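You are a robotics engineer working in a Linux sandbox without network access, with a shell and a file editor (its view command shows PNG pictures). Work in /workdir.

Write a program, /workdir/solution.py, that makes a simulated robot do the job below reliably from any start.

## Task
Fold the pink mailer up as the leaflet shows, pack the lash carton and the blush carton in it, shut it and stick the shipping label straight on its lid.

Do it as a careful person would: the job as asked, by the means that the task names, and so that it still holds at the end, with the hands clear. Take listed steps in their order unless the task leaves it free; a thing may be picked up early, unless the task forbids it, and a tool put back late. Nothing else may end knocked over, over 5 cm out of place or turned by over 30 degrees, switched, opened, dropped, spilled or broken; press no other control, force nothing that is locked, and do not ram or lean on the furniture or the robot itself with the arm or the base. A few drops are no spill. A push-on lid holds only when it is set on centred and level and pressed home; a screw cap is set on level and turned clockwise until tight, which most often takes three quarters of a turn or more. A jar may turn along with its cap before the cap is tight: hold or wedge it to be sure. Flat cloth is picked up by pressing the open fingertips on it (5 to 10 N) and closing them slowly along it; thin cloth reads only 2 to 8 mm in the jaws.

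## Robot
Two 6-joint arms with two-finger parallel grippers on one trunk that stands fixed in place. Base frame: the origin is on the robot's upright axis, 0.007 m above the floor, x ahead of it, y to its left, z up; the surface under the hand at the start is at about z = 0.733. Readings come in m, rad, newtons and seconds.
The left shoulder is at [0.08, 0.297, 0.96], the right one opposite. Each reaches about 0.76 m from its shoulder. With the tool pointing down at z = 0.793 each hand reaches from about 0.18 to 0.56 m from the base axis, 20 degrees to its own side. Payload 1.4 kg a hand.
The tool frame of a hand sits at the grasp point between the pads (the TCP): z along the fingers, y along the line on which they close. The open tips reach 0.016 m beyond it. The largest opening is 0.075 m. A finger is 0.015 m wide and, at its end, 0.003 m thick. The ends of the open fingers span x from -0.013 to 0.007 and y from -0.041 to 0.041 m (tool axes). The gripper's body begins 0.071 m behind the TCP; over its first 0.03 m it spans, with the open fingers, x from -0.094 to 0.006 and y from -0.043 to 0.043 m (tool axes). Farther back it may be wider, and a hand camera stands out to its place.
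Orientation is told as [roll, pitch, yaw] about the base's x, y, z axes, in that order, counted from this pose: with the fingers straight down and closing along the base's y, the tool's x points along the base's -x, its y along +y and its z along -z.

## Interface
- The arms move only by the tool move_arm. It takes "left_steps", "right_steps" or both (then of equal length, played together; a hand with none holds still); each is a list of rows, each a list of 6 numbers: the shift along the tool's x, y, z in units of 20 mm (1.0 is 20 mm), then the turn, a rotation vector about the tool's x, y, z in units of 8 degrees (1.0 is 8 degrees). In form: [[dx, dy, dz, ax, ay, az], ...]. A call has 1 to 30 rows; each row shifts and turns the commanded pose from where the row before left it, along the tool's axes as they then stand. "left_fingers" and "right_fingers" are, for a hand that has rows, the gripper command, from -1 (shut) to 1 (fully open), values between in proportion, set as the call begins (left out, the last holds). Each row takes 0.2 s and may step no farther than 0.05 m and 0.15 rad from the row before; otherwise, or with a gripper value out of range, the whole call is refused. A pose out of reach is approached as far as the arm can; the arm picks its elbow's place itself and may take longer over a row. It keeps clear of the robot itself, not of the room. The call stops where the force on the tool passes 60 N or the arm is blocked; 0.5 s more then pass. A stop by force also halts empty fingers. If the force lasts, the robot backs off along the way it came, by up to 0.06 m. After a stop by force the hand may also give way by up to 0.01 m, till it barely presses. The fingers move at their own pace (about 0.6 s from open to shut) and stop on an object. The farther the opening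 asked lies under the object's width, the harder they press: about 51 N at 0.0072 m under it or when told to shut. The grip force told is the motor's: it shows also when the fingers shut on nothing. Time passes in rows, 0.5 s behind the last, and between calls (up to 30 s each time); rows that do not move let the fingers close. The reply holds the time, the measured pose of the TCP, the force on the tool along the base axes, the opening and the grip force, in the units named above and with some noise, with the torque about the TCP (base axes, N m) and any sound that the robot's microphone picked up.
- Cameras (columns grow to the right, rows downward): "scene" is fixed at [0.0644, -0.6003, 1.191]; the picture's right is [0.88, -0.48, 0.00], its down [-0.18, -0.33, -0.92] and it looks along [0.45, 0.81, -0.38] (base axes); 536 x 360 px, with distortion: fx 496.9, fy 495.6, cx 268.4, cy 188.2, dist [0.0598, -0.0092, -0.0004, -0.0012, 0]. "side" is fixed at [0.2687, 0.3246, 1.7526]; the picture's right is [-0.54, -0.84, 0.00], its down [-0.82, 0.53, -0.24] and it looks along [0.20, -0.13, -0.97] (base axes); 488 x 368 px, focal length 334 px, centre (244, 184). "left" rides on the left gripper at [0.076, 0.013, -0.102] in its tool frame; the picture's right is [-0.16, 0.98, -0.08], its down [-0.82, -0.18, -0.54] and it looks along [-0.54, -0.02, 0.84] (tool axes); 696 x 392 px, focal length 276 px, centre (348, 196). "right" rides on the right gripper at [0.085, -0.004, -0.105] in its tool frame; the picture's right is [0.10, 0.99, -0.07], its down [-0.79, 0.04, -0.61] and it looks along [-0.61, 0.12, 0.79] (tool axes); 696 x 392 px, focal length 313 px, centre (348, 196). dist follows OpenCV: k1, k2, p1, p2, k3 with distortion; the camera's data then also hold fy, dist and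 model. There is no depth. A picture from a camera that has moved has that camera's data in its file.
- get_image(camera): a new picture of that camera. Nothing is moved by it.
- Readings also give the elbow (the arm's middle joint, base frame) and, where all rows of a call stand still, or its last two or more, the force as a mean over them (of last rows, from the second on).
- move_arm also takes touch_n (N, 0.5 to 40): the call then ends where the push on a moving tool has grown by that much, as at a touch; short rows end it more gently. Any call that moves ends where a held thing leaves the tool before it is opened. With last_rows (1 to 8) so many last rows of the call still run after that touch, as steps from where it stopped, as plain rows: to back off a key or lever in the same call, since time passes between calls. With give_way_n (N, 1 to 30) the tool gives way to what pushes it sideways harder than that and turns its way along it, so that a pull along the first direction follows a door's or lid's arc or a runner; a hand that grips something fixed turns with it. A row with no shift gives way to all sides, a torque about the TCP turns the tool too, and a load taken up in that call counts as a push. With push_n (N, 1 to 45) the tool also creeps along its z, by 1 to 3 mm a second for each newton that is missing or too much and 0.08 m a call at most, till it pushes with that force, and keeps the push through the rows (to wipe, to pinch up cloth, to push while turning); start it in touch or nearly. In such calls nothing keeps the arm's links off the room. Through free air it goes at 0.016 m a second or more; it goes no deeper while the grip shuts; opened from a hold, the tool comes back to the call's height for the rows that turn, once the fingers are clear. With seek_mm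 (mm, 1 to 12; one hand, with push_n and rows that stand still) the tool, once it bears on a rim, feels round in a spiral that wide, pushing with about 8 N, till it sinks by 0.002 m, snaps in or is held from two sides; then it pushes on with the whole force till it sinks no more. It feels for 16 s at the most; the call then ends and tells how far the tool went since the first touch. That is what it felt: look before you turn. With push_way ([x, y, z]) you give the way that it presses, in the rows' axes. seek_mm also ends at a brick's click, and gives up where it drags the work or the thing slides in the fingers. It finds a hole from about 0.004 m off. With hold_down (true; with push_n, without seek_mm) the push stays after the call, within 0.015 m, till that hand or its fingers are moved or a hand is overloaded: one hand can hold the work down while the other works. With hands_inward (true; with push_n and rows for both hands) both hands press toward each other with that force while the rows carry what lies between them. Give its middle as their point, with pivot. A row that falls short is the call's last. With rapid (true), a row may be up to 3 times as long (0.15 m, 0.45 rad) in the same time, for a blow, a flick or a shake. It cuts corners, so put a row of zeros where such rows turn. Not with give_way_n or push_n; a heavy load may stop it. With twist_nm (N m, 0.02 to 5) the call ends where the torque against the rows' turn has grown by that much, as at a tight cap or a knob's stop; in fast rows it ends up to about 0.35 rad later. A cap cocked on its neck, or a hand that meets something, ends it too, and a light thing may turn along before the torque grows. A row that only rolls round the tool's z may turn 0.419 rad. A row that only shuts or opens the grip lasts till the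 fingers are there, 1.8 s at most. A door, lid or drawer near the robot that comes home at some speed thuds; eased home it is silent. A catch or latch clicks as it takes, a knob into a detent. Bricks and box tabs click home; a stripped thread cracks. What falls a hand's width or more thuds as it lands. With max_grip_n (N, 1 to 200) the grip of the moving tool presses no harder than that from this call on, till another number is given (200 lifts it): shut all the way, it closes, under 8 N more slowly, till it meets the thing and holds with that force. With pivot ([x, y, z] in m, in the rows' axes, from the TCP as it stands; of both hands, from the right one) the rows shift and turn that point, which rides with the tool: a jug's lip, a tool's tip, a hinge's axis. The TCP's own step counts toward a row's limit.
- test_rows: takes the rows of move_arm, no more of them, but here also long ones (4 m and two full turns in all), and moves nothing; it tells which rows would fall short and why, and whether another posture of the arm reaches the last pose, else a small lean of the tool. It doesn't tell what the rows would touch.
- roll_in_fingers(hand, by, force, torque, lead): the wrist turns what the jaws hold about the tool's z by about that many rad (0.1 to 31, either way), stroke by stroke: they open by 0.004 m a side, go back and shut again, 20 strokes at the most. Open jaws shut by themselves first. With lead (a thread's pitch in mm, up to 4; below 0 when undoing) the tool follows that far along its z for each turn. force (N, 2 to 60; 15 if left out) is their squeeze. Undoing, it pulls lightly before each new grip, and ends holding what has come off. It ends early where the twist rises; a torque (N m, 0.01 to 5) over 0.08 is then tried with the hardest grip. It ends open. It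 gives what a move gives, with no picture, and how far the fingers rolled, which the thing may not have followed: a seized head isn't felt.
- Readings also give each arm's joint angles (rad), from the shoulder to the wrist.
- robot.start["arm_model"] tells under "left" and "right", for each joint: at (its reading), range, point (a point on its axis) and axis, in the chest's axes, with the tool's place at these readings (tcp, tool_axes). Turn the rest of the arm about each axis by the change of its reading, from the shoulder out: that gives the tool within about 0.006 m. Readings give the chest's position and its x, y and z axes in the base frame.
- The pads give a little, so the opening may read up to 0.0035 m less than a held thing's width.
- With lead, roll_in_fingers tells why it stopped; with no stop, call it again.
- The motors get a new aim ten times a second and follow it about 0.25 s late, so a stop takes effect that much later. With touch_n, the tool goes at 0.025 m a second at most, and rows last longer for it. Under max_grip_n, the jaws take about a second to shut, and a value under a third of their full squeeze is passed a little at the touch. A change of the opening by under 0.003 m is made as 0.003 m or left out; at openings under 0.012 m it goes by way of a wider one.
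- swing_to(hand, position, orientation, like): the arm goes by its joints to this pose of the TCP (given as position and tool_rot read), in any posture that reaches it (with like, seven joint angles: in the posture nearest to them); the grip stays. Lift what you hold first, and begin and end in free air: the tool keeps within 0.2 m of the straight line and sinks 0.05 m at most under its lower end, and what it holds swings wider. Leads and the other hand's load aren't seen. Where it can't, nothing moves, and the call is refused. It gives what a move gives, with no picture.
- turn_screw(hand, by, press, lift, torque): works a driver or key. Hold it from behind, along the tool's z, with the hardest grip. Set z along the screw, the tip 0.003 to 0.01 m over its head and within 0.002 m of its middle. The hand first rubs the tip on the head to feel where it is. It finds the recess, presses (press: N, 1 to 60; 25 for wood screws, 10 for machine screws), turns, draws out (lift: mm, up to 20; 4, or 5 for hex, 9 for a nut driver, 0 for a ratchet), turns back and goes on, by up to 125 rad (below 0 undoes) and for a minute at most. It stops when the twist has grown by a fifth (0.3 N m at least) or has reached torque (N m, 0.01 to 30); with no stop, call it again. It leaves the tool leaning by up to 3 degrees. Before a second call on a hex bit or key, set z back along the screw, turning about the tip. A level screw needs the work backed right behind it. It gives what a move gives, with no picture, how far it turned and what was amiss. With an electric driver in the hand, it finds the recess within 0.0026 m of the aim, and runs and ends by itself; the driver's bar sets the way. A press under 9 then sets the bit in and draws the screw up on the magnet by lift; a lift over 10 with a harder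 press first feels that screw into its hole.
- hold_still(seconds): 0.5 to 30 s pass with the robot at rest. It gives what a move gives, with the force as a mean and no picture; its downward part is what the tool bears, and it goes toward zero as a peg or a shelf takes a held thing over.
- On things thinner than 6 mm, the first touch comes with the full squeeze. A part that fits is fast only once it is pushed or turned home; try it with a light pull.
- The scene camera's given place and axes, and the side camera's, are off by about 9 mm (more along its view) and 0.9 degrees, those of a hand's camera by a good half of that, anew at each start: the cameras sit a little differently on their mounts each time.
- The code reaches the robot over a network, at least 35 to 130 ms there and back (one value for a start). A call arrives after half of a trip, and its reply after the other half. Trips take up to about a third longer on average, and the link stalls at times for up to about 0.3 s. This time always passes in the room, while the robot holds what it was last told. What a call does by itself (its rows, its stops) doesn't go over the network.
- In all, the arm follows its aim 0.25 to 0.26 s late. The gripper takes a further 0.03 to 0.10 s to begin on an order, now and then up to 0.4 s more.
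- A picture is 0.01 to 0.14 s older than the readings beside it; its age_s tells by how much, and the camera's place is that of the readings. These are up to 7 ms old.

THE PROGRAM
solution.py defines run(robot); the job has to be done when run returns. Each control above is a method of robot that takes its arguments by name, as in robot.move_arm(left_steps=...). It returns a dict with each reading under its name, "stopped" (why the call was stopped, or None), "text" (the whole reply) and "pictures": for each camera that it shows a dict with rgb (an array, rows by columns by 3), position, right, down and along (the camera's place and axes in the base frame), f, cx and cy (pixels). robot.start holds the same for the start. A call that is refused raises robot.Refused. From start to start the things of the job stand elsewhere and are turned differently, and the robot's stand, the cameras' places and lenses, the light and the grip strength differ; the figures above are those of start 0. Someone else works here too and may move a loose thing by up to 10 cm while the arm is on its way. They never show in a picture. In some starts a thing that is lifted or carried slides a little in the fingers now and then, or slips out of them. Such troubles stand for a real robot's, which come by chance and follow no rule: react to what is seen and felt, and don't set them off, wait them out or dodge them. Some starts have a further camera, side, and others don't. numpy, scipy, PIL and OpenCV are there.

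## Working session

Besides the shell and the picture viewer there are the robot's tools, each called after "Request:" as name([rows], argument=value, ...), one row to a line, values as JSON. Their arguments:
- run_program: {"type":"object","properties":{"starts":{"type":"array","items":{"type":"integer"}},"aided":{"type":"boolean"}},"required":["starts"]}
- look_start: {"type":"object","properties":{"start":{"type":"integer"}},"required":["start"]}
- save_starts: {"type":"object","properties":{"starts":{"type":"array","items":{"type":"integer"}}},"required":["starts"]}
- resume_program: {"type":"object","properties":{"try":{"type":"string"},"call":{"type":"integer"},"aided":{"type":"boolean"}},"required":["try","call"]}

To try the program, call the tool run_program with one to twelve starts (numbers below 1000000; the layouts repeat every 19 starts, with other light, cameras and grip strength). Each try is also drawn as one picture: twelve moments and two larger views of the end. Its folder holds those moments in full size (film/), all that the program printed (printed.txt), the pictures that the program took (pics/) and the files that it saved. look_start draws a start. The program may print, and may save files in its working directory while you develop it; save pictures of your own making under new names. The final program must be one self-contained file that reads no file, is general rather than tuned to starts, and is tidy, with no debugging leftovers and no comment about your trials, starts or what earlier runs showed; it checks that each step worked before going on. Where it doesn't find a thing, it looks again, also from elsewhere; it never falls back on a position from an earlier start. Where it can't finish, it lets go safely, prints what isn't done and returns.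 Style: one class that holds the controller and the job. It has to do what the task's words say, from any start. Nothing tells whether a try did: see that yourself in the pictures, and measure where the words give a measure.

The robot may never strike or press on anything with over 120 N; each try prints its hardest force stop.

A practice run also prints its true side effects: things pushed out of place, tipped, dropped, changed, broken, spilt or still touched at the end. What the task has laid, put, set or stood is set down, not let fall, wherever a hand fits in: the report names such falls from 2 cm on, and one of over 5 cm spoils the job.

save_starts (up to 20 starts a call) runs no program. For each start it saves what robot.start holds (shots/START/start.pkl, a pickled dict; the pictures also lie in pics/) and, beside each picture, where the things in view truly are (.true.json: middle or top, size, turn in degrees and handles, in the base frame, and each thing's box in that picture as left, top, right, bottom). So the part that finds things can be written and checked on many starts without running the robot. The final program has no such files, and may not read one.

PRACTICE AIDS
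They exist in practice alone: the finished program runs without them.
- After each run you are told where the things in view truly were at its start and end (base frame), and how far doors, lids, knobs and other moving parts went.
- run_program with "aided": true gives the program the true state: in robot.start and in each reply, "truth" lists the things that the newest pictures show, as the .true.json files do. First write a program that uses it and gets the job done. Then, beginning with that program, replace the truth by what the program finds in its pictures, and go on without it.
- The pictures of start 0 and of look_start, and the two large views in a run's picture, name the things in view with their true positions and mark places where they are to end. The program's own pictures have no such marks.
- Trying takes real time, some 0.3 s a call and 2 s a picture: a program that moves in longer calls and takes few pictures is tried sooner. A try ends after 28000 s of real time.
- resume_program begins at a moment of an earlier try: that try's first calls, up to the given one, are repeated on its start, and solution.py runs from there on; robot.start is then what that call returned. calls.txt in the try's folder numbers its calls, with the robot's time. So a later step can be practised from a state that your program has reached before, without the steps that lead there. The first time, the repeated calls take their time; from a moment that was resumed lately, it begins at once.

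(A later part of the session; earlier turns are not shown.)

```bash
cd /workdir && awk '/== state [0-9]+ shut/{f=1} f' runs/110_start307/out.txt | H='lbe|lfe|rbe|rfe|liw|low|lwt|riw|row|rwt|bw|fw|rlw|llw|l|tf' ./y.sh | sed -E 's/lash.*shipping//' | head -16; sed -n '/def find_label/,$p' src/c_see.py | cut -c1-200 | head -70; cat dev/e34.py
```

```text
== state 525 shut
  [320. 165. -5.] 5 0
on lid False
533 before 25 -45 -28 r[-1 0 0] w26.2 box[1 36 79] -3 tilt119
536 grip r[-1 0 6] w0.3 box[1 36 79] -3 tilt119
TROUBLE command:495 <lay_label:1746 <stick_label:1873 the right hand can't reach [387. -18. 864.]
551 seen 4% l+62 t+4 lw-121 rw-112 box[-1 36 79] -2 tilt119 BENT{'r': 18}
  [322. 158. -5.] 7 0
on lid False
558 before 25 -45 -19 r[0 0 0] w26.2 box[-1 36 79] -2 tilt119
561 grip r[-1 2 5] w0.3 box[-1 36 79] -2 tilt119
TROUBLE command:495 <lay_label:1746 <stick_label:1873 the right hand can't reach [387. -21. 864.]
576 seen 5% l+62 t+5 lw-124 rw-115 box[0 37 79] -2 tilt119 BENT{'r': 16}
  [192. 28. 38.] -45 100
on lid False
TROUBLE find_label:935 <take_label:1724 <stick_label:1873 the label was not found on its feeder
    def find_label(self):
        """Looks at the label from close above, searching for it if it isn't where it was last seen."""
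        for place in (None, None, *ROUNDS):
            if place:
                label = self.spot_label(*self.look_from(right=self.hover("right", *place, self.middle)))
                if label is None:
                    continue
                self.label = label
            label = self.spot_label(*self.look_from(right=self.pointing("right", self.label[:3, 3], 80)))
            if label is not None:
                before, self.label = self.label, label
                if np.linalg.norm((label - before)[:2, 3]) < 30:
                    return
        raise RuntimeError("the label was not found on its feeder")

LOWB=[]
def experiment(j,tag):
    self=j; j.survey(); real=j.box
    j.box=j.places['lid']@pose((0,-20,0))
    j.move(left=[j.stand_by('left')],right=[j.stand_by('right')])
    lid,rake=j.take_label()
    point = lambda *args: self.on_label(lid, 18, rake, *args)
    self.move(speed=120, right=[point(0, 70), point(-2, 40)])
    self.move(fingers={"left": 75}, speed=200, left=[self.near("left", (x, 20, 165), slant(8, 0), (-1, 0, 0)) for x in (-200, -28)])
    self.settle("right"); status(self, "above", "right")
    usual = self.tip("right") @ invert(self.on_label(BASE, -6, rake)[0])
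    held = self.trace_label([self.look("left")], usual)
    slip = invert(held) @ usual; dprint('slip', slip[:2, 3], yaw_of(slip) / DEG); cartons(self)
    self.move(speed=50, right=[point(-2, 26), point(1, 14), point(3, 4), point(24,9)]); status(self, "down", "right")
```

```bash
cd /workdir && cat > t102.py <<'E'
from t74 import *
self=job('125_start310',583)
for x,y,yaw in((445,30,-88),(445,110,-88),(445,30,-60),(445,110,-60),(445,30,-50),(445,110,-50),(460,0,-55),(470,-20,-55),(445,30,-40),(445,110,-40)):
    self.box=level_pose(x,y,self.table,yaw*DEG); lid=self.box@pose((0,0,LID_TOP))
    print(x,y,yaw,[round(self.ease("right",self.on_label(lid,18,r,22,4),self.on_label(lid,18,r,0,40),feeder=False)) for r in range(-75,1,15)],
      round(self.ease("left",*[self.near("left", (x, 20, 165), slant(8, 0), (-1, 0, 0)) for x in (-200, -28)])),[round(self.ease(h,self.on_top(h,-70,0,0))) for h in SIDE],round(self.ease('left',self.on_top('left',25,0,70))))
E
python3 t102.py; sed -n '/def locate/,/^    def [a-z_]*(self/p' src/c_track.py | cut -c1-200
```

```text
445 30 -88 [-173, -134, -80, 9, 24, 21] 6 [25, 25] 25
445 110 -88 [-240, -205, -155, -77, 21, 21] 20 [25, 25] 25
445 30 -60 [-101, -14, 16, 23, 21, 10] 17 [25, 19] 25
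445 110 -60 [-164, -94, 13, 23, 21, 25] 25 [25, -18] 25
445 30 -50 [-77, 7, 25, 23, 12, -1] 20 [25, -6] 25
445 110 -50 [-128, 3, 23, 23, 25, 23] 25 [25, -43] 25
460 0 -55 [-83, 6, 25, 25, 12, -3] -2 [25, 5] 25
470 -20 -55 [-73, 7, 25, 25, 7, -7] -19 [25, 2] 22
445 30 -40 [-2, 20, 25, 11, -1, -5] 22 [25, -28] 25
445 110 -40 [-55, 14, 25, 25, 24, 16] 25 [25, -66] 25
    def locate(self, hands, expected=()):
        """Lets hands stand by and measures the mailer's pose and some creases, given with their expected angles.

        Where that doesn't explain the pictures, it searches widely and for all creases.
        """
        self.travel(0, {hand: self.stand_by(hand) for hand in hands})
        self.angles.update(expected)
        loose = self.loose_creases()
        names = [name for name in loose if name in expected or (name in ("back", "lid") and self.angles["back"] > 50)]
        views = [self.evidence(self.look(camera)) for camera in self.colours]
        doubt = self.fit_mailer(views, names); seen(self, doubt, names)
        if doubt > 0.08:
            doubt = self.fit_mailer(views, loose, widely=True); seen(self, doubt, loose)
        require(doubt < 0.15, "the mailer was lost from sight")

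    def loose_creases(self):
```

```bash
cd /workdir && python3 - <<'E'
from ed import sub
s=open('src/g_label.py').read()
a=s.index('    def take_label'); b=s.index('        point = lambda *args: self.on_label(self.label, dip, rake, *args)')
s=s[:a]+'''    def turn_mailer(self, target):
        """Turns the shut mailer left to a pose, with fingers behind its left end and in front of its right end."""
        def beside(*steps):
            return {hand: [self.near(hand, (-70, sign * (62 + gap), z), slant(15, 0), (-1, 0, 0)) for gap, z in steps]
                    for hand, sign in SIDE.items()}

        self.move(fingers=dict.fromkeys(SIDE, 0), speed=200, **beside((18, 140), (18, 45)))
        self.move(speed=60, **beside((0, 45))); status(self, "beside", *SIDE)
        self.box = target
        self.move(speed=40, **beside((0, 45), (0, 45))); status(self, "turned", *SIDE)
        self.move(**beside((16, 45), (16, 120)))
        self.locate(SIDE)

    def label_approach(self, dip, rake):
        """How wide the jaws open to take the label, and the path points that bring them down before its end."""
        width = 26 + 1.2 * (dip - 25)
        back = 31 - width / 2 * np.sin(dip * DEG)
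        return width, [self.on_label(self.label, dip, rake, back, up) for up in (75, 40, 0)]

    def label_grasp(self, box):
        """The best way to bring the label to a mailer at this pose: its merit, the label's frame on the lid, dip and rake."""
        def rated(yaw, dip, rake):
            lid = box @ level_pose(0, 0, LID_TOP, yaw)
            ease = self.ease("right", *self.label_approach(dip, rake)[1], self.on_label(lid, 18, rake, 22, 4), feeder=False)
            return min(ease, 12) - (dip + abs(rake)) / 6, lid, dip, rake

        return max((rated(*option) for option in product((0, np.pi), range(25, 51, 5), range(-45, 46, 15))), key=lambda way: way[0])

    def take_label(self):
        """Pinches the label's free end and peels it off the feeder; gives its frame on the lid and the grasp's rake."""
        self.find_label()
        turned = level_pose(*self.box[:3, 3], -57 * DEG)
        if self.label_grasp(turned)[0] > self.label_grasp(self.box)[0] + 8:
            self.turn_mailer(turned)
            self.find_label()
        merit, lid, dip, rake = self.label_grasp(self.box)
'''+s[b:]
s=s.replace('width, path = approach(dip, rake)','width, path = self.label_approach(dip, rake)').replace('{merit((lid, dip, rake)):.0f}','{merit:.0f}')
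s=s.replace('point = lambda *args: self.on_label(self.label, dip, rake, *args)','point = partial(self.on_label, self.label, dip, rake)').replace('point = lambda *args: self.on_label(lid, 18, rake, *args)','point = partial(self.on_label, lid, 18, rake)')
s=s.replace('(0, -29.5 - back, up)','(rake / 4, -29.5 - back, up)')
open('src/g_label.py','w').write(s)
E
./b.sh 99; cat m.sh; ls st | grep -vE "[0-9]" | tr '\n' ' '; grep -n -i "label" rep.py | cut -c1-220; cat > t102.py <<'E'
from lay import *
import time
for n,self in layouts():
    B=self.places['lid']; t=time.time(); a=self.label_grasp(B); b=self.label_grasp(level_pose(*B[:3,3],-57*DEG))
    print(n,B[:2,3],round(a[0]),a[2:],'|',round(b[0]),b[2:],end=' ;; ')
print(time.time()-t)
E
python3 t102.py
```

```text
#!/bin/bash
cd /workdir; ./build.sh dev/e30.py && python3 rep.py "$@" | sed 's/[LR].tip>floor:[12].//; s/box. *-*0 -*0 -*0. -*0//' | cut -c1-400
ajar.pkl back.pkl blush.pkl carry.pkl clamp.pkl crease.pkl front.pkl hold.pkl label.pkl lash.pkl lean.pkl lears.pkl lhold.pkl llift.pkl lridge.pkl lseat.pkl lside.pkl lstart.pkl lwing.pkl packed.pkl pinched.pkl placed.pkl poseR.pkl rails.pkl rears.pkl rhold.pkl ridges.pkl rlid.pkl rlift.pkl room.pkl rridge.pkl rseat.pkl rside.pkl rstart.pkl rwing.pkl shut.pkl sol.py swap.pkl sweep.pk tray.pkl trayviews.pkl tuck.pkl walls.pkl 29:    l=T['shipping label']; y=(l['yaw']+90)*D
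30:    T['label feeder']=dict(centre=np.array(l['centre'])+[.04*np.cos(y),.04*np.sin(y),-.0375],size=[.12,.118,.075],yaw=l['yaw'])
57:            for i,nm in enumerate(('lash carton','blush carton','label feeder')[:4-int(k['clear'])]): T[nm]['centre']=[*[(.38,.54),(.5,.54),(1.2,0)][i],T[nm]['centre'][2]]; i<2 and T[nm].update(yaw=0)
78:        for nm in('lash carton','blush carton','label feeder'):
134:        r['truth']=[thing('pink mailer',s.frame('floor'),(0,0,1.35))]+[thing(n,s.frame(n)) for n in('lash carton','blush carton','label feeder')]+[s.T['shipping label']]+[dict(name=S.TRUE_NAME[k],now=a/D) for k,a in 
148:                t=s.T['shipping label']; g=S.block_gap(S.arm_balls(S.arm_frames(h,s.d.qpos[s.qa[h]:][:6])),S.level_pose(*np.array(t['centre'])*1e3,t['yaw']*D)@S.pose((0,28,-37)),(61,71,38))
0 [445.  90.] 6 (35, 0) | 6 (35, 0) ;; 1 [445.  30.] 6 (35, 0) | 4 (35, -15) ;; 2 [445.  30.] 8 (25, 0) | 5 (25, -15) ;; 3 [445.  30.] 7 (30, 0) | 5 (25, -15) ;; 4 [445.  70.] 8 (25, 0) | 8 (25, 0) ;; 5 [445.  30.] 3 (40, -15) | 3 (40, -15) ;; 6 [445.  30.] -18 (50, -30) | -3 (45, -45) ;; 7 [445.  40.] 4 (35, 0) | 4 (35, 0) ;; 8 [445.  30.] -9 (25, -30) | -3 (25, -30) ;; 9 [445.  30.] 8 (25, 0) | 5 (25, -15) ;; 10 [445.  50.] 7 (25, 0) | 7 (25, 0) ;; 11 [445.  30.] 8 (25, 0) | 4 (30, -15) ;; 12 [445.  30.] 8 (25, 0) | 5 (25, -15) ;; 13 [445. 100.] 8 (25, 0) | 8 (25, 0) ;; 14 [445.  50.] 4 (25, -15) | 4 (25, -15) ;; 15 [445.  90.] 7 (30, 0) | 7 (30, 0) ;; 16 [445.  30.] 8 (25, 0) | 5 (25, -15) ;; 17 [445.  30.] 8 (25, 0) | 5 (25, -15) ;; 18 [445.  30.] 4 (30, -15) | 4 (30, -15) ;; 0.14686894416809082
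```

```bash
cd /workdir && ./m.sh n=6 nokeep=1 crease=.6 2>&1 | grep -E "TROUBLE|state|FAILED|Error|\] (soft|palm 10|pressed|canted|170|beside|turned|before [0-9]|grip r.*w0|above|down r|press |out|away|dabbed|shut|held)|45 r" | H='lbe|lfe|rbe|rfe|low|row|bw|fw' W=210 ./y.sh | tail -42
```

```text
206 canted r[-5 2 2] w18.1 box[-4 4 0] 0 l=-25 riw=106 rwt=71 | R.pad>right_outer:16 R.pad>right_inner:27 R.fin>right_outer:22
207 pressed 16 r[-8 3 1] w11.5 box[-4 4 0] 1 l=-25 riw=106 rwt=71 | R.fin>right_outer:17 R.pad>right_outer:18 R.pad>right_inner:23 R.slider>right_top:19
209 palm 10.5 r[-7 1 0] w11.6 box[-4 3 0] 0 l=-25 riw=106 rwt=71 | R.pad>right_inner:9 R.pad>right_outer:7
210 canted r[-7 4 4] w19.9 box[-6 6 0] 1 l=-25 riw=106 rwt=71 | R.pad>right_outer:18 R.pad>right_inner:28 R.fin>right_outer:23
211 pressed 26 r[-10 5 2] w11.6 box[-6 6 0] 1 l=-25 riw=106 rwt=71 | R.fin>right_outer:20 R.pad>right_outer:18 R.pad>right_inner:23 R.slider>right_top:28
222 soft 24 r[-5 0 2] w18.3 box[-1 0 0] 0 l=-24 riw=89 rwt=80 | R.pad>right_outer:26 R.pad>right_inner:26
223 soft 36 r[-5 0 3] w17.8 box[-1 0 0] 0 l=-24 riw=90 rwt=80 | R.pad>right_outer:27 R.pad>right_inner:27
224 soft 200 r[-5 0 4] w17.6 box[-1 0 0] 0 l=-24 riw=90 rwt=79 | R.pad>right_outer:26 R.pad>right_inner:27
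225 soft 200 r[-5 0 4] w17.4 box[-1 1 0] 0 l=-24 riw=90 rwt=79 | R.pad>right_outer:27 R.pad>right_inner:27
236 soft 24 r[-5 0 2] w18.4 l=-24 riw=89 rwt=80 | R.pad>right_outer:26 R.pad>right_inner:26
237 soft 36 r[-5 0 3] w17.9 box[-1 1 0] 0 l=-24 riw=90 rwt=80 | R.pad>right_outer:26 R.pad>right_inner:27
238 soft 200 r[-4 0 4] w17.6 box[-1 1 0] 0 l=-24 riw=90 rwt=79 | R.pad>right_outer:26 R.pad>right_inner:27
239 soft 200 r[-4 0 4] w17.5 box[-1 1 0] 0 l=-24 riw=90 rwt=79 | R.pad>right_outer:26 R.pad>right_inner:27
TROUBLE build_side:1918 the tabs did not click home
274 soft 24 r[-5 0 2] w18.4 box[-1 1 0] 1 l=-25 riw=89 rwt=80 | R.pad>right_outer:26 R.pad>right_inner:26
275 soft 36 r[-5 0 3] w17.9 box[-1 1 0] 1 l=-25 riw=90 rwt=80 | R.pad>right_outer:27 R.pad>right_inner:27
276 soft 200 r[-5 0 4] w17.6 box[-1 1 0] 1 l=-25 riw=90 rwt=79 | R.pad>right_outer:27 R.pad>right_inner:27
277 soft 200 r[-5 1 4] w17.4 box[-1 2 0] 1 l=-25 riw=90 rwt=79 | R.pad>right_outer:27 R.pad>right_inner:27
288 soft 24 r[-5 0 2] w18.4 box[0 1 0] 0 l=-25 riw=89 rwt=80 | R.pad>right_outer:26 R.pad>right_inner:26
289 soft 36 r[-5 0 3] w17.9 box[-1 1 0] 0 l=-25 riw=90 rwt=80 | R.pad>right_outer:26 R.pad>right_inner:27
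290 soft 200 r[-4 1 4] w17.6 box[-1 2 0] 0 l=-25 riw=90 rwt=79 | R.pad>right_outer:26 R.pad>right_inner:27
291 soft 200 r[-5 1 4] w17.4 box[-1 2 0] 0 l=-25 riw=90 rwt=79 | R.pad>right_outer:26 R.pad>right_inner:27
TROUBLE build_side:1918 the tabs did not click home
326 soft 24 r[-5 0 2] w18.4 box[-1 1 0] 1 l=-25 riw=89 rwt=80 | R.pad>right_outer:26 R.pad>right_inner:26
327 soft 36 r[-5 0 3] w17.9 box[-1 1 0] 1 l=-25 riw=90 rwt=80 | R.pad>right_outer:27 R.pad>right_inner:27
328 soft 200 r[-5 0 4] w17.6 box[-1 1 0] 1 l=-25 riw=90 rwt=79 | R.pad>right_outer:27 R.pad>right_inner:27
329 soft 200 r[-5 0 4] w17.4 box[-1 1 0] 1 l=-25 riw=90 rwt=79 | R.pad>right_outer:27 R.pad>right_inner:27
340 soft 24 r[-5 0 2] w18.4 box[0 1 0] 0 l=-25 riw=89 rwt=80 | R.pad>right_outer:26 R.pad>right_inner:26
341 soft 36 r[-5 0 3] w17.9 box[-1 1 0] 0 l=-25 riw=90 rwt=80 | R.pad>right_outer:27 R.pad>right_inner:27
342 soft 200 r[-5 0 3] w17.6 box[-1 1 0] 0 l=-25 riw=90 rwt=79 | R.pad>right_outer:26 R.pad>right_inner:27
343 soft 200 r[-5 0 4] w17.4 box[-1 1 0] 0 l=-25 riw=90 rwt=79 | R.pad>right_outer:27 R.pad>right_inner:27
TROUBLE build_side:1918 the tabs did not click home
378 soft 24 r[-5 0 2] w18.4 box[-1 1 0] 1 l=-25 riw=89 rwt=80 | R.pad>right_outer:26 R.pad>right_inner:26
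379 soft 36 r[-5 0 3] w17.9 box[-1 1 0] 1 l=-25 riw=90 rwt=80 | R.pad>right_outer:27 R.pad>right_inner:27
380 soft 200 r[-5 0 4] w17.6 box[-1 1 0] 1 l=-25 riw=90 rwt=79 | R.pad>right_outer:27 R.pad>right_inner:27
381 soft 200 r[-5 0 4] w17.4 box[-1 1 0] 1 l=-25 riw=90 rwt=79 | R.pad>right_outer:27 R.pad>right_inner:27
392 soft 24 r[-5 0 2] w18.4 box[0 1 0] 0 l=-25 riw=89 rwt=80 | R.pad>right_outer:26 R.pad>right_inner:26
393 soft 36 r[-4 0 3] w17.9 box[-1 1 0] 0 l=-25 riw=90 rwt=80 | R.pad>right_outer:26 R.pad>right_inner:27
394 soft 200 r[-4 0 3] w17.6 box[-1 1 0] 0 l=-25 riw=90 rwt=79 | R.pad>right_outer:26 R.pad>right_inner:27
395 soft 200 r[-4 0 4] w17.4 box[-1 1 0] 0 l=-25 riw=90 rwt=79 | R.pad>right_outer:26 R.pad>right_inner:27
TROUBLE build_side:1918 the tabs did not click home
FAILED rside
```

```bash
cd /workdir && ./m.sh n=6 nokeep=1 crease=.6 fails=1 2>&1 | grep -E "TROUBLE|state|FAILED|Error|click|\] (29|soft|palm|pressed|canted)" | H='lbe|lfe|rbe|rfe|low|row|bw|fw|l' W=170 ./y.sh | head -14; grep -n "click" rep.py | cut -c1-250; grep -noE "muc=[0-9.]+|muf=[0-9.]+|mut=[0-9.]+|mu=[0-9.]+" rep.py | head
```

```text
199 29 r[0 -10 -1] w29.2 llw=3 riw=68 rwt=92 | R.pad>right_outer:4 R.pad>right_inner:2
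200 soft 24 r[0 -7 -2] w8.3 box[-1 1 0] 1 riw=114 rwt=67 | R.pad>right_outer:31 R.pad>right_inner:27 R.fin>right_inner:7
201 palm 15 r[-3 0 3] w15.0 box[-1 1 0] 1 riw=110 rwt=69 | R.pad>right_outer:15 R.pad>right_inner:23
202 palm 10.5 r[-3 0 2] w10.5 box[0 1 0] 1 riw=109 rwt=70 | R.pad>right_inner:0
203 pressed 14 r[-4 0 1] w11.2 box[0 1 0] 0 riw=107 rwt=71 | R.pad>right_inner:5 R.pad>right_outer:5 R.slider>right_top:12
204 palm 15 r[-2 -1 -2] w15.0 box[0 1 0] 0 riw=106 rwt=71 | R.slider>right_top:13 R.pad>right_inner:0
205 palm 10.5 r[-4 -1 -2] w11.5 box[0 1 0] 0 riw=106 rwt=71 | R.pad>right_outer:3 R.pad>right_inner:7
206 canted r[-5 2 2] w18.1 box[-4 4 0] 0 riw=106 rwt=71 | R.pad>right_outer:16 R.pad>right_inner:27 R.fin>right_outer:22
207 pressed 16 r[-8 3 1] w11.5 box[-4 4 0] 1 riw=106 rwt=71 | R.fin>right_outer:17 R.pad>right_outer:18 R.pad>right_inner:23 R.slider>right_top:19
208 palm 15 r[-6 1 0] w15.1 box[-4 4 0] 1 riw=106 rwt=71 | R.slider>right_top:14 R.pad>right_inner:1
209 palm 10.5 r[-7 1 0] w11.6 box[-4 3 0] 0 riw=106 rwt=71 | R.pad>right_inner:9 R.pad>right_outer:7
210 canted r[-7 4 4] w19.9 box[-6 6 0] 1 riw=106 rwt=71 | R.pad>right_outer:18 R.pad>right_inner:28 R.fin>right_outer:23
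211 pressed 26 r[-10 5 2] w11.6 box[-6 6 0] 1 riw=106 rwt=71 | R.fin>right_outer:20 R.pad>right_outer:18 R.pad>right_inner:23 R.slider>right_top:28
222 soft 24 r[-5 0 2] w18.3 box[-1 0 0] 0 riw=89 rwt=80 | R.pad>right_outer:26 R.pad>right_inner:26
157:        return 'heard: click, click' if new else ''
53:mu=.9
53:muf=.5
53:mut=.32
53:muc=.45
```

```bash
cd /workdir && python3 - <<'E'
s=open('src/e_fold.py').read()
a=s.index('        for squeeze in (24, 36, 200, 200):'); b=s.index('        self.let_go(hand, (0, -40, 85), 40)')
s=s[:a]+'''        for press, cant in ((14, 0), (16, 0.2), (26, 0.24)):
            for squeeze in (24, 36, 200, 200):
                if self.opening(hand) > 9.6 and not self.clicked():
                    self.move(fingers={hand: 0}, squeeze=squeeze, **{hand: rocking}); status(self, f"soft {squeeze}", hand)
            if self.clicked() or not 6 < self.opening(hand) < 13:
                break
            for width in (14, 10.5):
                self.move(fingers={hand: width}, squeeze=200, **{hand: [self.goal[hand]] * 2 + [palm(21, 0)]}); status(self, f"palm {width}", hand)
            if cant:
                self.move(**{hand: [palm(17, 4, -cant)]}); status(self, "canted", hand)
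            self.move(**{hand: [palm(17, press, min(0, lean)) for lean in np.arange(-cant, 0.03, 0.02)]}); status(self, f"pressed {press}", hand)
            self.move(**{hand: [palm(21, 0)]})
'''+s[b:]
s=s.replace('''        if above:
            self.move(fingers={hand: 44}''','''        def palm(z, press, lean=0):
            return astride(z, 4, press, 24, 0.9, lean)

        if above:
            self.move(fingers={hand: 44}''')
open('src/e_fold.py','w').write(s)
E
./m.sh n=6 nokeep=1 crease=.6 fails=1 2>&1 | grep -E "TROUBLE|state|FAILED|Error|click|\] (29|soft|palm 10|pressed|canted|beside|turned l.* r|before [0-9]|down r|press |away|dabbed)" | H='lbe|lfe|rbe|rfe|low|row|bw|fw|l' W=190 ./y.sh | head -34
```

```text
199 29 r[0 -10 -1] w29.2 llw=3 riw=68 rwt=92 | R.pad>right_outer:4 R.pad>right_inner:2
200 soft 24 r[0 -7 -2] w8.3 box[-1 1 0] 1 riw=114 rwt=67 | R.pad>right_outer:31 R.pad>right_inner:27 R.fin>right_inner:7
202 palm 10.5 r[-4 0 3] w10.9 box[-1 1 0] 1 riw=111 rwt=67 | R.pad>right_inner:3 R.pad>right_outer:2
203 pressed 14 r[-4 0 1] w11.3 box[0 1 0] 0 riw=107 rwt=71 | R.pad>right_outer:5 R.pad>right_inner:5 R.slider>right_top:12
205 soft 24 r[4 12 1] w11.1 box[5 -8 1] -2 riw=107 rwt=71 | R.pad>right_outer:26 R.slider>right_top:12 R.pad>right_inner:24
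206 soft 36 r[4 10 1] w11.1 box[5 -10 0] -2 riw=107 rwt=71 | R.pad>right_outer:26 R.pad>right_inner:26
207 soft 200 r[3 9 1] w11.1 box[4 -11 0] -1 riw=106 rwt=71 | R.pad>right_outer:26 R.pad>right_inner:26
208 soft 200 r[3 8 2] w11.1 box[3 -12 0] -1 riw=106 rwt=71 | R.pad>right_outer:26 R.pad>right_inner:26
210 palm 10.5 r[-1 1 2] w11.5 box[3 -12 0] -1 riw=106 rwt=71 | R.pad>right_outer:10 R.pad>right_inner:8
211 canted r[-3 7 6] w18.1 box[-1 -8 0] 0 riw=106 rwt=71 | R.pad>right_outer:18 R.pad>right_inner:27 R.fin>right_outer:18
212 pressed 16 r[-6 7 3] w11.6 box[-2 -8 0] 0 riw=106 rwt=71 | R.fin>right_outer:13 R.pad>right_outer:18 R.pad>right_inner:23
214 soft 24 r[6 17 3] w11.4 box[5 -19 0] -2 riw=106 rwt=71 | R.pad>right_outer:26 R.pad>right_inner:25
215 soft 36 r[6 15 3] w11.3 box[5 -20 0] -2 riw=106 rwt=71 | R.pad>right_outer:26 R.pad>right_inner:25
216 soft 200 r[5 14 4] w11.2 box[5 -21 0] -2 riw=106 rwt=71 | R.pad>right_outer:26 R.pad>right_inner:26
217 soft 200 r[4 13 4] w11.2 box[4 -21 0] -2 riw=106 rwt=71 | R.pad>right_outer:26 R.pad>right_inner:25
219 palm 10.5 r[0 1 1] w11.7 box[3 -20 0] -1 riw=106 rwt=71 | R.pad>right_outer:11 R.pad>right_inner:9
220 canted r[-2 8 6] w20.1 box[-1 -15 0] 0 riw=106 rwt=71 | R.pad>right_outer:21 R.pad>right_inner:28 R.fin>right_outer:21
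221 pressed 26 r[-6 9 2] w11.7 box[-2 -15 0] 0 riw=106 rwt=71 | R.fin>right_outer:18 R.pad>right_outer:18 R.pad>right_inner:23 R.slider>right_top:25
232 soft 24 r[-5 1 2] w18.3 box[-1 2 0] 1 riw=89 rwt=80 | R.pad>right_outer:26 R.pad>right_inner:26
233 soft 36 r[-4 1 3] w17.8 box[-1 2 0] 0 riw=90 rwt=80 | R.pad>right_outer:27 R.pad>right_inner:27
234 soft 200 r[-4 1 4] w17.6 box[-1 2 0] 0 riw=90 rwt=79 | R.pad>right_outer:27 R.pad>right_inner:27
235 soft 200 r[-4 2 4] w17.4 box[-1 2 0] 0 riw=90 rwt=79 | R.pad>right_outer:27 R.pad>right_inner:27
246 soft 24 r[-5 1 2] w18.4 box[-1 2 0] 0 riw=89 rwt=80 | R.pad>right_outer:26 R.pad>right_inner:26
247 soft 36 r[-5 1 3] w17.9 box[-1 2 0] 0 riw=90 rwt=80 | R.pad>right_outer:27 R.pad>right_inner:27
248 soft 200 r[-5 1 4] w17.6 box[-1 2 0] 0 riw=90 rwt=79 | R.pad>right_outer:27 R.pad>right_inner:27
249 soft 200 r[-5 1 4] w17.4 box[-1 2 0] 0 riw=90 rwt=79 | R.pad>right_outer:27 R.pad>right_inner:27
Trouble while folding the right side: the tabs did not click home.
TROUBLE build_side:1922 the tabs did not click home
```

```bash
cd /workdir && python3 - <<'E'
s=open('src/e_fold.py').read()
a=s.index('        for press, cant in'); b=s.index('        self.let_go(hand, (0, -40, 85), 40)')
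s=s[:a]+'''        for squeeze in (24, 36, 200, 200):
            if self.opening(hand) > 9.6:
                self.move(fingers={hand: 0}, squeeze=squeeze, **{hand: rocking}); status(self, f"soft {squeeze}", hand)
        for press, cant in ((14, 0), (16, 0.2), (26, 0.24)):
            if self.clicked() or not 6 < self.opening(hand) < 13:
                break
            for width in (14.5, 10.5):
                self.move(fingers={hand: width}, squeeze=200, **{hand: [self.shifted(hand, (0, 0, 0))] * 2 + [palm(21, 0)]}); status(self, f"palm {width}", hand)
            if cant:
                self.move(**{hand: [palm(19, 0, -cant)]}); status(self, "canted", hand)
            self.move(**{hand: [palm(17, press, min(0, lean)) for lean in np.arange(-cant, 0.03, 0.02)]}); status(self, f"pressed {press}", hand)
'''+s[b:]
open('src/e_fold.py','w').write(s)
E
./m.sh n=6 nokeep=1 crease=.6 muf=.25 fails=1 2>&1 | grep -E "TROUBLE|state|FAILED|Error|click|\] (soft|pressed|canted|beside|turned l.* r\[|before [0-9]|down r|press |away|dabbed|45 r)" | H='lbe|lfe|rbe|rfe|low|row|bw|fw|l|liw|riw' W=190 ./y.sh | head -24
```

```text
197 soft 24 r[-2 -7 -3] w14.6 box[-2 1 0] 1 llw=3 rwt=71 | R.pad>right_outer:25 R.pad>right_inner:27 R.fin>right_inner:8 R.pad>right_front_ear:27 R.fing>right_front_ear:5 R.fin>right_outer:1
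198 soft 36 r[-4 -7 -2] w14.2 box[-4 2 0] 1 llw=3 rwt=71 | R.fing>right_front_ear:2 R.pad>right_front_ear:26 R.fin>right_outer:11 R.pad>right_outer:25
199 soft 200 r[-4 -6 -2] w14.3 box[-4 3 0] 1 llw=3 rwt=71 | R.pad>right_front_ear:26 R.pad>right_outer:25 R.fin>right_outer:10 R.fing>right_front_ear:1
200 soft 200 r[-4 -6 -2] w14.3 box[-5 4 0] 1 llw=3 rwt=71 | R.pad>right_front_ear:26 R.pad>right_outer:34 R.fin>right_outer:9 R.fing>right_front_ear:1
 ! 202 324.0 ['heard: click, click']
TROUBLE build_side:1917 the inner wall did not lock
```

```bash
cd /workdir && cat > dev/e36.py <<'E'
LOWB=[]
def experiment(j,tag):
    self=j; dprint(self.box[:2,3], yaw_of(self.box)/DEG)
    self.turn_mailer(level_pose(*self.box[:3, 3], -57 * DEG)); dprint(self.box[:2,3], yaw_of(self.box)/DEG)
    lid=self.box@level_pose(0,0,LID_TOP,0); point=partial(self.on_label,lid,18,-45)
    self.move(fingers={'right':0},right=[self.on_label(level_pose(299,-457,self.table+75,-106*DEG),45,-45,10,70)])
    self.move(speed=120, right=[point(0, 70), point(-2, 40)]); status(self,'x','right')
    self.trace_label=lambda v,u:u
    self.lay_label(lid,-45)
E
./build.sh dev/e36.py && python3 rep.py shut nokeep=1 2>&1 | ./z.sh | tail -16
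```

```text
[441.7 32.5] -86.5724879157695
2 beside l[-2 1 0] r[-1 -1 1] box[0 0 0] 1 l=92 tf=87 | 
3 turned l[-1 2 0] r[-1 0 1] box[0 1 0] 0 l=92 tf=88 | R.fing>front:2 L.fing>back:3
5 seen 50000% box[0 1 0] 0 l=92 tf=88 | 
5 seen 50000% lw+5 box[0 1 0] 0 l=92 tf=88 | 
require:109 <locate:1066 <turn_mailer:1808 <experiment:2162 RuntimeError('the mailer was lost from sight')
took 2 s
```

```bash
cd /workdir && sed -i 's/^    self=j; dprint/    self=j; self.locate=lambda hs,*a: self.travel(0, {hand: self.stand_by(hand) for hand in hs}); dprint/' dev/e36.py && ./build.sh dev/e36.py && python3 rep.py shut nokeep=1 2>&1 | ./z.sh | tail -11; cat src/c_track.py | cut -c1-210 | sed -n 1,100p
```

```text
[441.7 32.5] -57.0
7 x r[1 -1 0] box[0 1 0] 0 l=92 tf=88 | 
9 above r[0 0 0] box[0 1 0] 0 l=91 tf=88 | 
slip [0. 0.] 5.698815990735882e-11
 lash [25. -4. 12.] -179 0 blush [-52. 2. 12.] -88 0 shipping [270. -33. 75.] -67 0
11 down r[-1 3 32] box[1 3 0] -1 l=91 tf=88 | R.slider>left_outer:8
12 press l[-6 2 2] r[-1 3 32] box[1 3 0] -1 l=92 tf=87 | R.slider>left_outer:16 L.cam>R.slider:8 L.tip>lid:10
13 out r[-2 7 14] box[1 3 0] -1 l=92 tf=87 | L.tip>lid:10 R.slider>left_outer:8 L.cam>R.slider:1 R.fin>left_top:6 R.fin>left_outer:3
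14 away r[-1 0 -1] box[1 3 0] -1 l=92 tf=87 | L.tip>lid:10 R.fin>left_outer:5 R.fin>front:5
16 dabbed l[0 -1 -3] box[1 3 0] -1 l=92 tf=87 | L.tip>lid:10
took 3 s

    # ---------------------------------------------------------------- following the mailer as it is folded

    def evidence(self, view):
        """Adds to a view where it shows pink card (1) or clearly none (-1), and its edges as doubled directions."""
        red, blue, light = self.hues(view)
        (table, card), arms = self.colours[view["name"]], np.zeros(view["rgb"].shape[:2], np.uint8)
        usual = (card - table) @ [2, -2.5, 0.5]
        pink = np.minimum(4 * (2 * red + 0.5 * blue) / usual - 2.4, view["rgb"][..., 0] / 12 - 3.5).clip(-1, 1)
        for hand in set(SIDE) - {view["name"]}:
            balls = arm_balls(arm_frames(hand, self.read_joints(hand)))
            for pixel, depth, radius in zip(*project(view, balls[:, :3]), balls[:, 3]):
                if depth > 60:
                    cv2.circle(arms, np.int32(pixel).tolist(), int(view["f"] * radius / depth), 1, -1)
        dark = cv2.morphologyEx(np.uint8((light < -0.7) & (pink < 0)), cv2.MORPH_OPEN, np.ones((7, 7), np.uint8))
        other = (arms | dark).astype(bool) & (pink < 0)
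        for name in CARTONS:
            other |= self.carton_pixels(view, name)[0]
        pixel = np.linalg.norm((view["eye"] - self.box)[:3, 3]) / view["f"]
        colour = log_colour(view["rgb"])
        slope = cv2.Sobel(colour, -1, 1, 0) + 1j * cv2.Sobel(colour, -1, 0, 1)
        edges = (slope**2).sum(2) / ((np.abs(slope)**2).sum(2) + 0.1) * (1 - cv2.dilate(dark, np.ones((7, 7), np.uint8)))
        edges = cv2.GaussianBlur(np.float32(np.dstack([edges.real, edges.imag])), (0, 0), 2 / pixel)
        return dict(view, pink=cv2.resize(np.float32(pink * ~other), None, fx=0.5, fy=0.5, interpolation=cv2.INTER_AREA),
                    edges=edges, pixel=min(pixel, 1.3))

    def agreement(self, views, box, angles):
        """The pink area and the other area that the mailer would cover in the views, and the length of its edges seen."""
        frames = box @ np.array(list(folded(angles).values()))
        corners, points, ahead = (np.einsum("nij,nj->ni", frames[index, :3], places) for index, places in MODEL)
        sums = np.zeros(3)
        for view in views:
            cover = np.zeros_like(view["pink"])
            for polygon in np.int32(8 * project(view, corners)[0].clip(-9e3, 9e3) - 4).reshape(-1, 8, 2):
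                cv2.fillConvexPoly(cover, polygon, 1, shift=4)
            covered = view["pink"][cover > 0] * (2 * view["pixel"])**2
            sums[:2] += covered.clip(0).sum(), -covered.clip(None, 0).sum()
            pixels, depth = project(view, points)
            shown = in_view(view, pixels, depth)
            eye = np.einsum("pji,pj->pi", frames[:, :3, :3], view["eye"][:3, 3] - frames[:, :3, 3])[:, None]
            rays = (points[shown] - view["eye"][:3, 3]) @ frames[:, :3, :3]
            share = (CARD / 2 - eye[..., 2]) / (rays[..., 2] + 1e-9)
            x, y = (np.abs(eye[..., i] + share * rays[..., i] - EXTENTS[:, i, None]) < EXTENTS[:, i + 2, None] for i in (0, 1))
            shown[shown] = ~(x & y & (share > 0) & (share < 0.99)).any(0)
            if shown.any():
                steps = (project(view, ahead[shown])[0] - pixels[shown]) @ [1, 1j]
                found = sample(view["edges"], pixels[shown][None])[0] @ [1, -1j]
                sums[2] -= (found * steps**2 / (np.abs(steps) + 1e-6)).real.sum() * view["pixel"]
        return sums

    def fit_mailer(self, views, names, widely=False):
        """Fits the mailer's pose and the named creases to the views; gives the share of it that they contradict."""
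        start = self.box
        guess = np.r_[0, 0, 0, [self.angles[name] for name in names]]
        ranges = [range(-120, 121, 30)] * 2 + [range(-180, 181, 30)] + [
            range(*SWING.get(name.split()[-1], (0, 101)), 4) for name in names]

        def unpack(x):
            angles = {**self.angles, **dict(zip(names, x[3:]))}
            angles.update({side + " top": angles[side + " inner"] for side in SIDE})
            return start @ level_pose(x[0], x[1], 0, x[2] / 120), angles

        def cost(x):
            pink, other, length = self.agreement(views, *unpack(x))
            return (other - pink) / 16 - length + 0.5 * np.abs(x - guess)[3:].clip(0, 30).sum()

        def scan(x, indices, stride=1):
            grid = list(product(*(ranges[index][::stride] for index in indices)))
            trials = np.tile(x, (len(grid) + 1, 1))
            trials[1:, indices] = grid
            return min(trials, key=cost)

        def polish(x, count, step):
            simplex = x[:count] + step * np.r_[np.zeros((1, count)), np.eye(count)]
            fit = minimize(lambda part: cost(np.r_[part, x[count:]]), x[:count], method="Nelder-Mead",
                           options=dict(initial_simplex=simplex, xatol=0.7, fatol=3, maxfev=30 * count))
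            return np.r_[fit.x, x[count:]]

        x = polish(polish(scan(guess, [0, 1, 2]) if widely else guess, 3, 25), 3, -6)
        for pair in (("left outer", "left inner"), ("right outer", "right inner"), ("back", "lid"), ("lid", "tuck")):
            if set(pair) <= set(names):
                x = scan(x, [3 + names.index(name) for name in pair], 3)
        for step in (4, -4, 2):
            for index in range(3, len(x)):
                x = scan(x, [index])
            x = polish(x, len(x), step)
        self.box, angles = unpack(x)
        self.angles.update(angles)
        pink, other, _ = self.agreement(views, self.box, angles)
        return (other + 500) / (pink + other + 1)

    def stand_by(self, hand):
        """A path point beside the mailer from which the hand's camera sees all of it."""
        side = SIDE[hand]
        place = np.clip(self.box[0, 3] - 10, 380, 440), np.clip(self.box[1, 3], -100, 200) + 200 * side, self.table + 150
        return spot(BASE, place, aimed(slant(20, -65 * side), slant(90, 150 * side)))

    def locate(self, hands, expected=()):
        """Lets hands stand by and measures the mailer's pose and some creases, given with their expected angles.
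```

```bash
cd /workdir && python3 - <<'E'
from ed import sub
sub('g_label','(rake / 4, -29.5 - back, up)','(rake * abs(rake) / 90, -29.5 - back, up)')
sub('g_label','range(25, 51, 5), range(-45, 46, 15))','range(25, 51, 5), range(-39, 40, 13))')
E
sed -i 's/-45/-39/g' dev/e36.py; ./build.sh dev/e36.py && python3 rep.py shut nokeep=1 2>&1 | ./z.sh | tail -6; python3 t102.py; python3 - <<'E'
from t74 import *
self=job('125_start310',583); r=self.label_grasp(level_pose(*self.box[:3,3],-57*DEG)); print(r[0],r[2:])
E
```

```text
11 down r[1 2 13] box[0 2 0] 0 l=91 tf=88 | R.fin>left_top:3
12 press l[-2 -2 2] r[0 2 13] box[0 2 0] 0 l=92 tf=87 | R.fin>left_top:3 L.tip>lid:9
13 out r[1 1 2] box[0 2 0] 0 l=92 tf=87 | L.tip>lid:9 R.fin>left_top:6
14 away r[-1 0 -1] box[0 2 0] 0 l=92 tf=87 | L.tip>lid:9
16 dabbed l[0 -1 -3] box[0 2 0] 0 l=92 tf=87 | L.tip>lid:9
took 3 s
0 [445.  90.] 6 (35, 0) | 6 (35, 0) ;; 1 [445.  30.] 6 (35, 0) | 4 (35, -13) ;; 2 [445.  30.] 8 (25, 0) | 6 (25, -13) ;; 3 [445.  30.] 7 (30, 0) | 6 (25, -13) ;; 4 [445.  70.] 8 (25, 0) | 8 (25, 0) ;; 5 [445.  30.] 3 (40, -13) | 3 (40, -13) ;; 6 [445.  30.] -21 (50, -26) | -3 (50, -39) ;; 7 [445.  40.] 4 (35, 0) | 4 (35, 0) ;; 8 [445.  30.] -5 (25, -26) | -5 (25, -26) ;; 9 [445.  30.] 8 (25, 0) | 6 (25, -13) ;; 10 [445.  50.] 7 (25, 0) | 7 (25, 0) ;; 11 [445.  30.] 8 (25, 0) | 5 (30, -13) ;; 12 [445.  30.] 8 (25, 0) | 6 (25, -13) ;; 13 [445. 100.] 8 (25, 0) | 8 (25, 0) ;; 14 [445.  50.] 2 (25, -13) | 3 (30, -26) ;; 15 [445.  90.] 7 (30, 0) | 7 (30, 0) ;; 16 [445.  30.] 8 (25, 0) | 6 (25, -13) ;; 17 [445.  30.] 8 (25, 0) | 6 (25, -13) ;; 18 [445.  30.] 2 (30, -13) | 2 (30, -13) ;; 0.1337137222290039
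-2.833333333333334 (50, -39)
```

```bash
cd /workdir && grep -h "\] down r" runs/119_start312/out.txt runs/125_start324/out.txt runs/125_start321/out.txt runs/125_start308/out.txt | ./z.sh; python3 - <<'E'
from ed import sub
sub('g_label','self.on_label(lid, 18, rake, 22, 4), feeder','self.on_label(lid, 18 + rake**2 / 200, rake, 22, 4), feeder')
sub('g_label','partial(self.on_label, lid, 18, rake)','partial(self.on_label, lid, 18 + rake**2 / 200, rake)')
E
./build.sh dev/e36.py && python3 rep.py shut nokeep=1 2>&1 | ./z.sh | tail -6; for s in 308 321 323 324 328 336 338 341; do grep -E "^on lid \(|shipping" runs/125_start$s/out.txt | tail -2 | tr '\n' ' ' | cut -c1-170; echo; done
```

```text
621 down r[-2 4 23] l=91
577 down r[-4 3 23] l=91
520 down r[1 1 3] l=91 tf=88
587 down r[-1 1 6] l=91 tf=88
11 down r[0 3 11] box[0 1 0] 0 l=91 tf=88 | R.fin>left_top:2
12 press l[-2 -2 2] r[0 3 11] box[0 1 0] 0 l=92 tf=87 | R.fin>left_top:2 L.tip>lid:9
13 out r[1 1 2] box[0 1 0] 0 l=92 tf=87 | L.tip>lid:9 R.fin>left_top:4 R.fin>left_outer:5
14 away r[-1 0 -1] box[0 1 0] 0 l=92 tf=87 | L.tip>lid:9
16 dabbed l[0 -1 -3] box[0 1 0] 0 l=92 tf=87 | L.tip>lid:9
took 3 s
    lash [37.  2. 11.] -180 0    blush [-43.  -1.  12.] 91 0    shipping [ 1.  2. 64.] 0 2 on lid (array([5.9, 0.9]), np.float64(-1.8760164183288486)) 

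    lash [28.  6. 11.] -180 0    blush [-48.   2.  11.] 179 0    shipping [ 5.  1. 63.] 0 2 on lid (array([8.6, 0.9]), np.float64(0.28361938649003066)) 

    lash [33.  6. 12.] 1 0    blush [-44.   1.  11.] 91 0    shipping [-1.  4. 64.] 2 2 on lid (array([1.9, 4.6]), np.float64(-0.5344383425734573)) 

    lash [26.  7. 12.] -1 0    blush [-48.   9.  11.] -91 0    shipping [-0. -6. 63.] -1 2 on lid (array([ 4.8, -8.3]), np.float64(-0.9466205084469429)) 

    lash [28.  6. 11.] 3 0    blush [-56.   2.  12.] -87 0    shipping [-3. -2. 63.] -1 2 on lid (array([ 1.2, -1.7]), np.float64(-2.677908959463182)) 

    lash [36. -2. 11.] -2 0    blush [-42.   2.  12.] 179 0    shipping [ 3. -1. 64.] 0 2 on lid (array([6. , 0.1]), np.float64(0.3715490622660194)) 

    lash [22.  5. 11.] 179 0    blush [-53.   5.  12.] -180 0    shipping [ 0. -1. 64.] -1 2 on lid (array([ 7.2, -0.8]), np.float64(-1.5612349282727696)) 

    lash [40.  4. 11.] 1 0    blush [-30.   2.  12.] -89 0    shipping [ 3. -2. 63.] 1 2 on lid (array([ 5.1, -2.8]), np.float64(-1.983234191068889)) 
```

```bash
cd /workdir && sed -n '75,150p' src/f_pack.py | cut -c1-200
```

```text
        def merit(frame):
            points = self.on_carton(frame, grasp), self.on_carton(frame, (18, grasp[1]))
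            return min(self.room_for(name, frame, size), self.ease("left", *points)) - np.linalg.norm(frame[:3, 3] - here) / 100

        frame = max((level_pose(x, y, self.table, np.arctan2(y - 300, x - 60))
                     for x in range(280, 620, 20) for y in range(240, 620, 20)), key=merit)
        return self.set_carton_down(name, frame, grasp, [self.on_carton(frame, grasp, 32)])

    def clear_room(self):
        """Moves the cartons that lie where the blank is going to be."""
        for _ in range(5):
            name = min(CARTONS, key=lambda key: self.room_for(key, *self.cartons[key]))
            if self.room_for(name, *self.cartons[name]) > -12:
                break
            self.find_carton(name)
            grasp = self.pick_carton(name, *self.choose_grasp(name))
            if grasp:
                self.park_carton(name, grasp)

    def slot(self, name):
        """A carton's frame in the tray: the two lie end to end across its middle, clear of the lid's wings and tuck flap."""
        x = self.cartons["blush"][1][0] / 2 + 4.5 if name == "lash" else 3.5 - self.cartons["lash"][1][0] / 2
        return self.box @ pose((x, 2, CARD))

    def in_tray(self, frame):
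        return (np.abs(carry(invert(self.box), frame[:3, 3])[:2]) < (85, 50)).all()

    def bring_carton(self, name):
        """Takes a carton from the table to its slot, or first to where it can be taken more steeply."""
        if self.in_tray(self.find_carton(name)[0]):
            return
        grasp = self.pick_carton(name, *self.choose_grasp(name))
        if grasp and grasp[0] > 24:
            self.park_carton(name, grasp)
        elif grasp:
            way = [self.on_carton(self.box @ pose((x, -10, CARD)), grasp, up) for x, up in ((-220, 40), (-170, 78))]
            way += [self.on_carton(self.slot(name) @ pose((-7, 0, 0)), grasp, up) for up in (78, 11)]
            self.set_carton_down(name, self.slot(name), grasp, way)

    def shift_carton(self, name):
        """Takes a carton that lies askew in the tray to its slot."""
        frame, size = self.cartons[name]
        yaw = yaw_of(self.box) + wrap(yaw_of(frame) - yaw_of(self.box), np.pi if name == "lash" else np.pi / 2)
        grasp = self.pick_carton(name, level_pose(*frame[:3, 3], yaw), (18, 8 - 0.55 * (size[0] - size[1])), 75, 16, 6)
        if grasp:
            self.set_carton_down(name, self.slot(name), grasp, [])

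    def jut(self, name):
        """How far a carton reaches into the way of a wing, the tuck flap or the other carton."""
        frame, size = self.cartons[name]
        play = max(4, 78 - sum(length for _, (length, _) in self.cartons.values()) / 2)
        x, y, _ = carry(invert(self.slot(name)) @ frame, np.c_[size * list(product((-0.5, 0.5), repeat=2)), np.zeros(4)]).T
        return max(np.abs(x + 1).max() - size[0] / 2 - play, np.abs(y - 6).max() - 48)

    def look_into_tray(self):
        """Notes where the tray and the cartons in it are."""
        self.move(speed=200, left=[self.shifted("left", (0, 0, max(0, 95 - self.place_of("left")[2])))])
        view, = self.look_from(left=self.near("left", (-42, -54, 132), (0, 0, -1), (-1, -1, 0)))
        before = self.box
        if self.fit_mailer([self.evidence(view)], []) > 0.08 or np.linalg.norm((self.box - before)[:2, 3]) > 25:
            self.box = before
            raise RuntimeError("the tray is not where it was")
        self.move(speed=220, left=[self.aside("left")])
        for name in CARTONS:
            frame = self.carton_in_tray(view, name)
            if frame is not None:
                self.cartons[name] = (frame, self.cartons[name][1]); dprint(name, carry(invert(self.box), frame[:3, 3]), round(wrap(yaw_of(frame) - yaw_of(self.box), np.pi / 2) / DEG), self.cartons[na
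            elif self.in_tray(self.cartons[name][0]):
                self.find_carton(name)
        cartons(self)
```

```bash
cd /workdir && cat dev/e30.py | cut -c1-200; sed -n '160,200p' rep.py | cut -c1-220
```

```text
CORNER={1:(257,559,4),2:(385,634,-12),3:(213,540,9),6:(375,487,-11),8:(197,513,14),12:(463,549,-15),17:(404,635,-11),18:(397,494,-10)}
def fake(j):
    rng=np.random.default_rng(int(j.robot.opt.get('seed',0))); nz=O('noise',0)
    def fc(self,n):
        F=true_pose(self,n+' carton'); F[2,3]=self.table; self.look_from(left=self.pointing('left',F[:3,3],95)); self.cartons[n]=F,np.array(self.robot.T[n+' carton']['size'][:2])*1e3; return self.cart
    def mc(self,view,n):
        F=true_pose(self,n+' carton'); F[2,3]=self.table+CARD; return F if self.in_tray(F) else None
    def fm(self,views,names,widely=False):
        self.look('scene'); self.box=gauge(self)@true_box(self.robot.T)@level_pose(*rng.normal(0,1.7*nz,2),0,rng.normal(0,1.3*nz)*DEG); self.box[2,3]=self.table; A=true_angles(self.robot.T)
        if max(abs(A[k]-self.angles[k]) for k in self.loose_creases() if k not in names or k=='tuck')>40: names=self.loose_creases()
        self.angles.update({k:A[k]+rng.normal(0,3*nz) for k in names})
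        for h in SIDE:
            if h+' inner' in names: self.angles[h+' top']=self.angles[h+' inner']=(A[h+' top']+A[h+' inner'])/2
        return 0.
    M=MailerJob; M.find_carton=fc; M.carton_in_tray=mc; M.fit_mailer=fm; M.evidence=lambda s,v:v; M.find_label=lambda s:s.look_from(right=s.pointing('right',s.label[:3,3],80))
    j.colours={}
    if j.corner is None:
        j.label=true_pose(j,'shipping label'); j.middle=np.clip(j.box[1,3],-100,100); x,y,a=CORNER.get(int(j.robot.opt.get('n',9)),(200,680,0)); j.corner=level_pose(x,y,j.table,a*DEG)
        for n in CARTONS: F=true_pose(j,n+' carton'); F[2,3]=j.table; j.cartons[n]=F,np.array(j.robot.T[n+' carton']['size'][:2])*1e3
        j.plan_places()
TAGS='cal placed walls rside lside packed wing1 tuck shut label'.split()
def experiment(j,tag):
    if j.robot.rep: fake(j); tag=tag or 'cal'
    todo=list(zip(TAGS,j.stages().items()))[:9 if j.robot.rep else 10]
    for t,(name,f) in todo[TAGS.index(tag)+1 if tag else 0:][:int(j.robot.opt.get('k',K))]:
        if not j.attempt(name,f): return dprint('FAILED',t)
        if 'pink mailer' in j.robot.T: gauge(j)
        keep(j,t)
    dprint('DONE',t)
LOWB=[]
    def snap(s,which='bl',zoom=1,at=(0,20,60),tag=''):
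        P=[(S.carry(s.frame(int(s.m.geom(n).bodyid[0])),V),colour(n)) for n,V in s.verts if 'upper' not in n]; F=s.frame('floor')
        for w in which.split():
            im=views(P,S.level_pose(*F[:3,3],S.yaw_of(F)),w,zoom,at); cv2.putText(im,f'{s.d.time:.0f}s {w} {tag}',(4,16),0,.5,(0,0,0)); s.film.append(im)
def sheet(F,name,cols=3):
    F=F+[F[0]*0]*(-len(F)%cols if len(F)>cols else 0); cv2.imwrite(name,np.vstack([np.hstack(F[i:i+cols]) for i in range(0,len(F),cols)]))
def trial(tag=None,**o):
    rep=Rep(**o); R=S.Rec(rep); j=S.MailerJob(R); R.job=j; R.rep=rep; R.opt=S.OPT=o
    if tag: b,d=pickle.load(open(f'/workdir/st/{tag}.pkl','rb')); rep.load(b); j.__dict__.update(d); R.upd(rep.reply())
    else: j.box=S.true_box(R.T); j.table=j.box[2,3]; j.gauge=np.eye(4); tag='cal'
    if o.get('err'):
        for h in S.SIDE: j.errors[h][9:12]=rep.rng.normal(0,o['err'],3)
    try: S.experiment(j,tag)
    except Exception: print(' <'.join(f'{f.name}:{f.lineno}' for f in traceback.extract_tb(sys.exc_info()[2])[:0:-1]),repr(sys.exc_info()[1]))
    return rep,j
if __name__=='__main__':
    o={a.split('=')[0]:float(a.split('=')[1]) for a in sys.argv[1:] if '=' in a}; t=time.time()
    rep,j=trial(*[a for a in sys.argv[1:] if '=' not in a],**o); print('took %.0f s'%(time.time()-t))
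    if rep.film: sheet(rep.film,'/workdir/v/rep.png')
```

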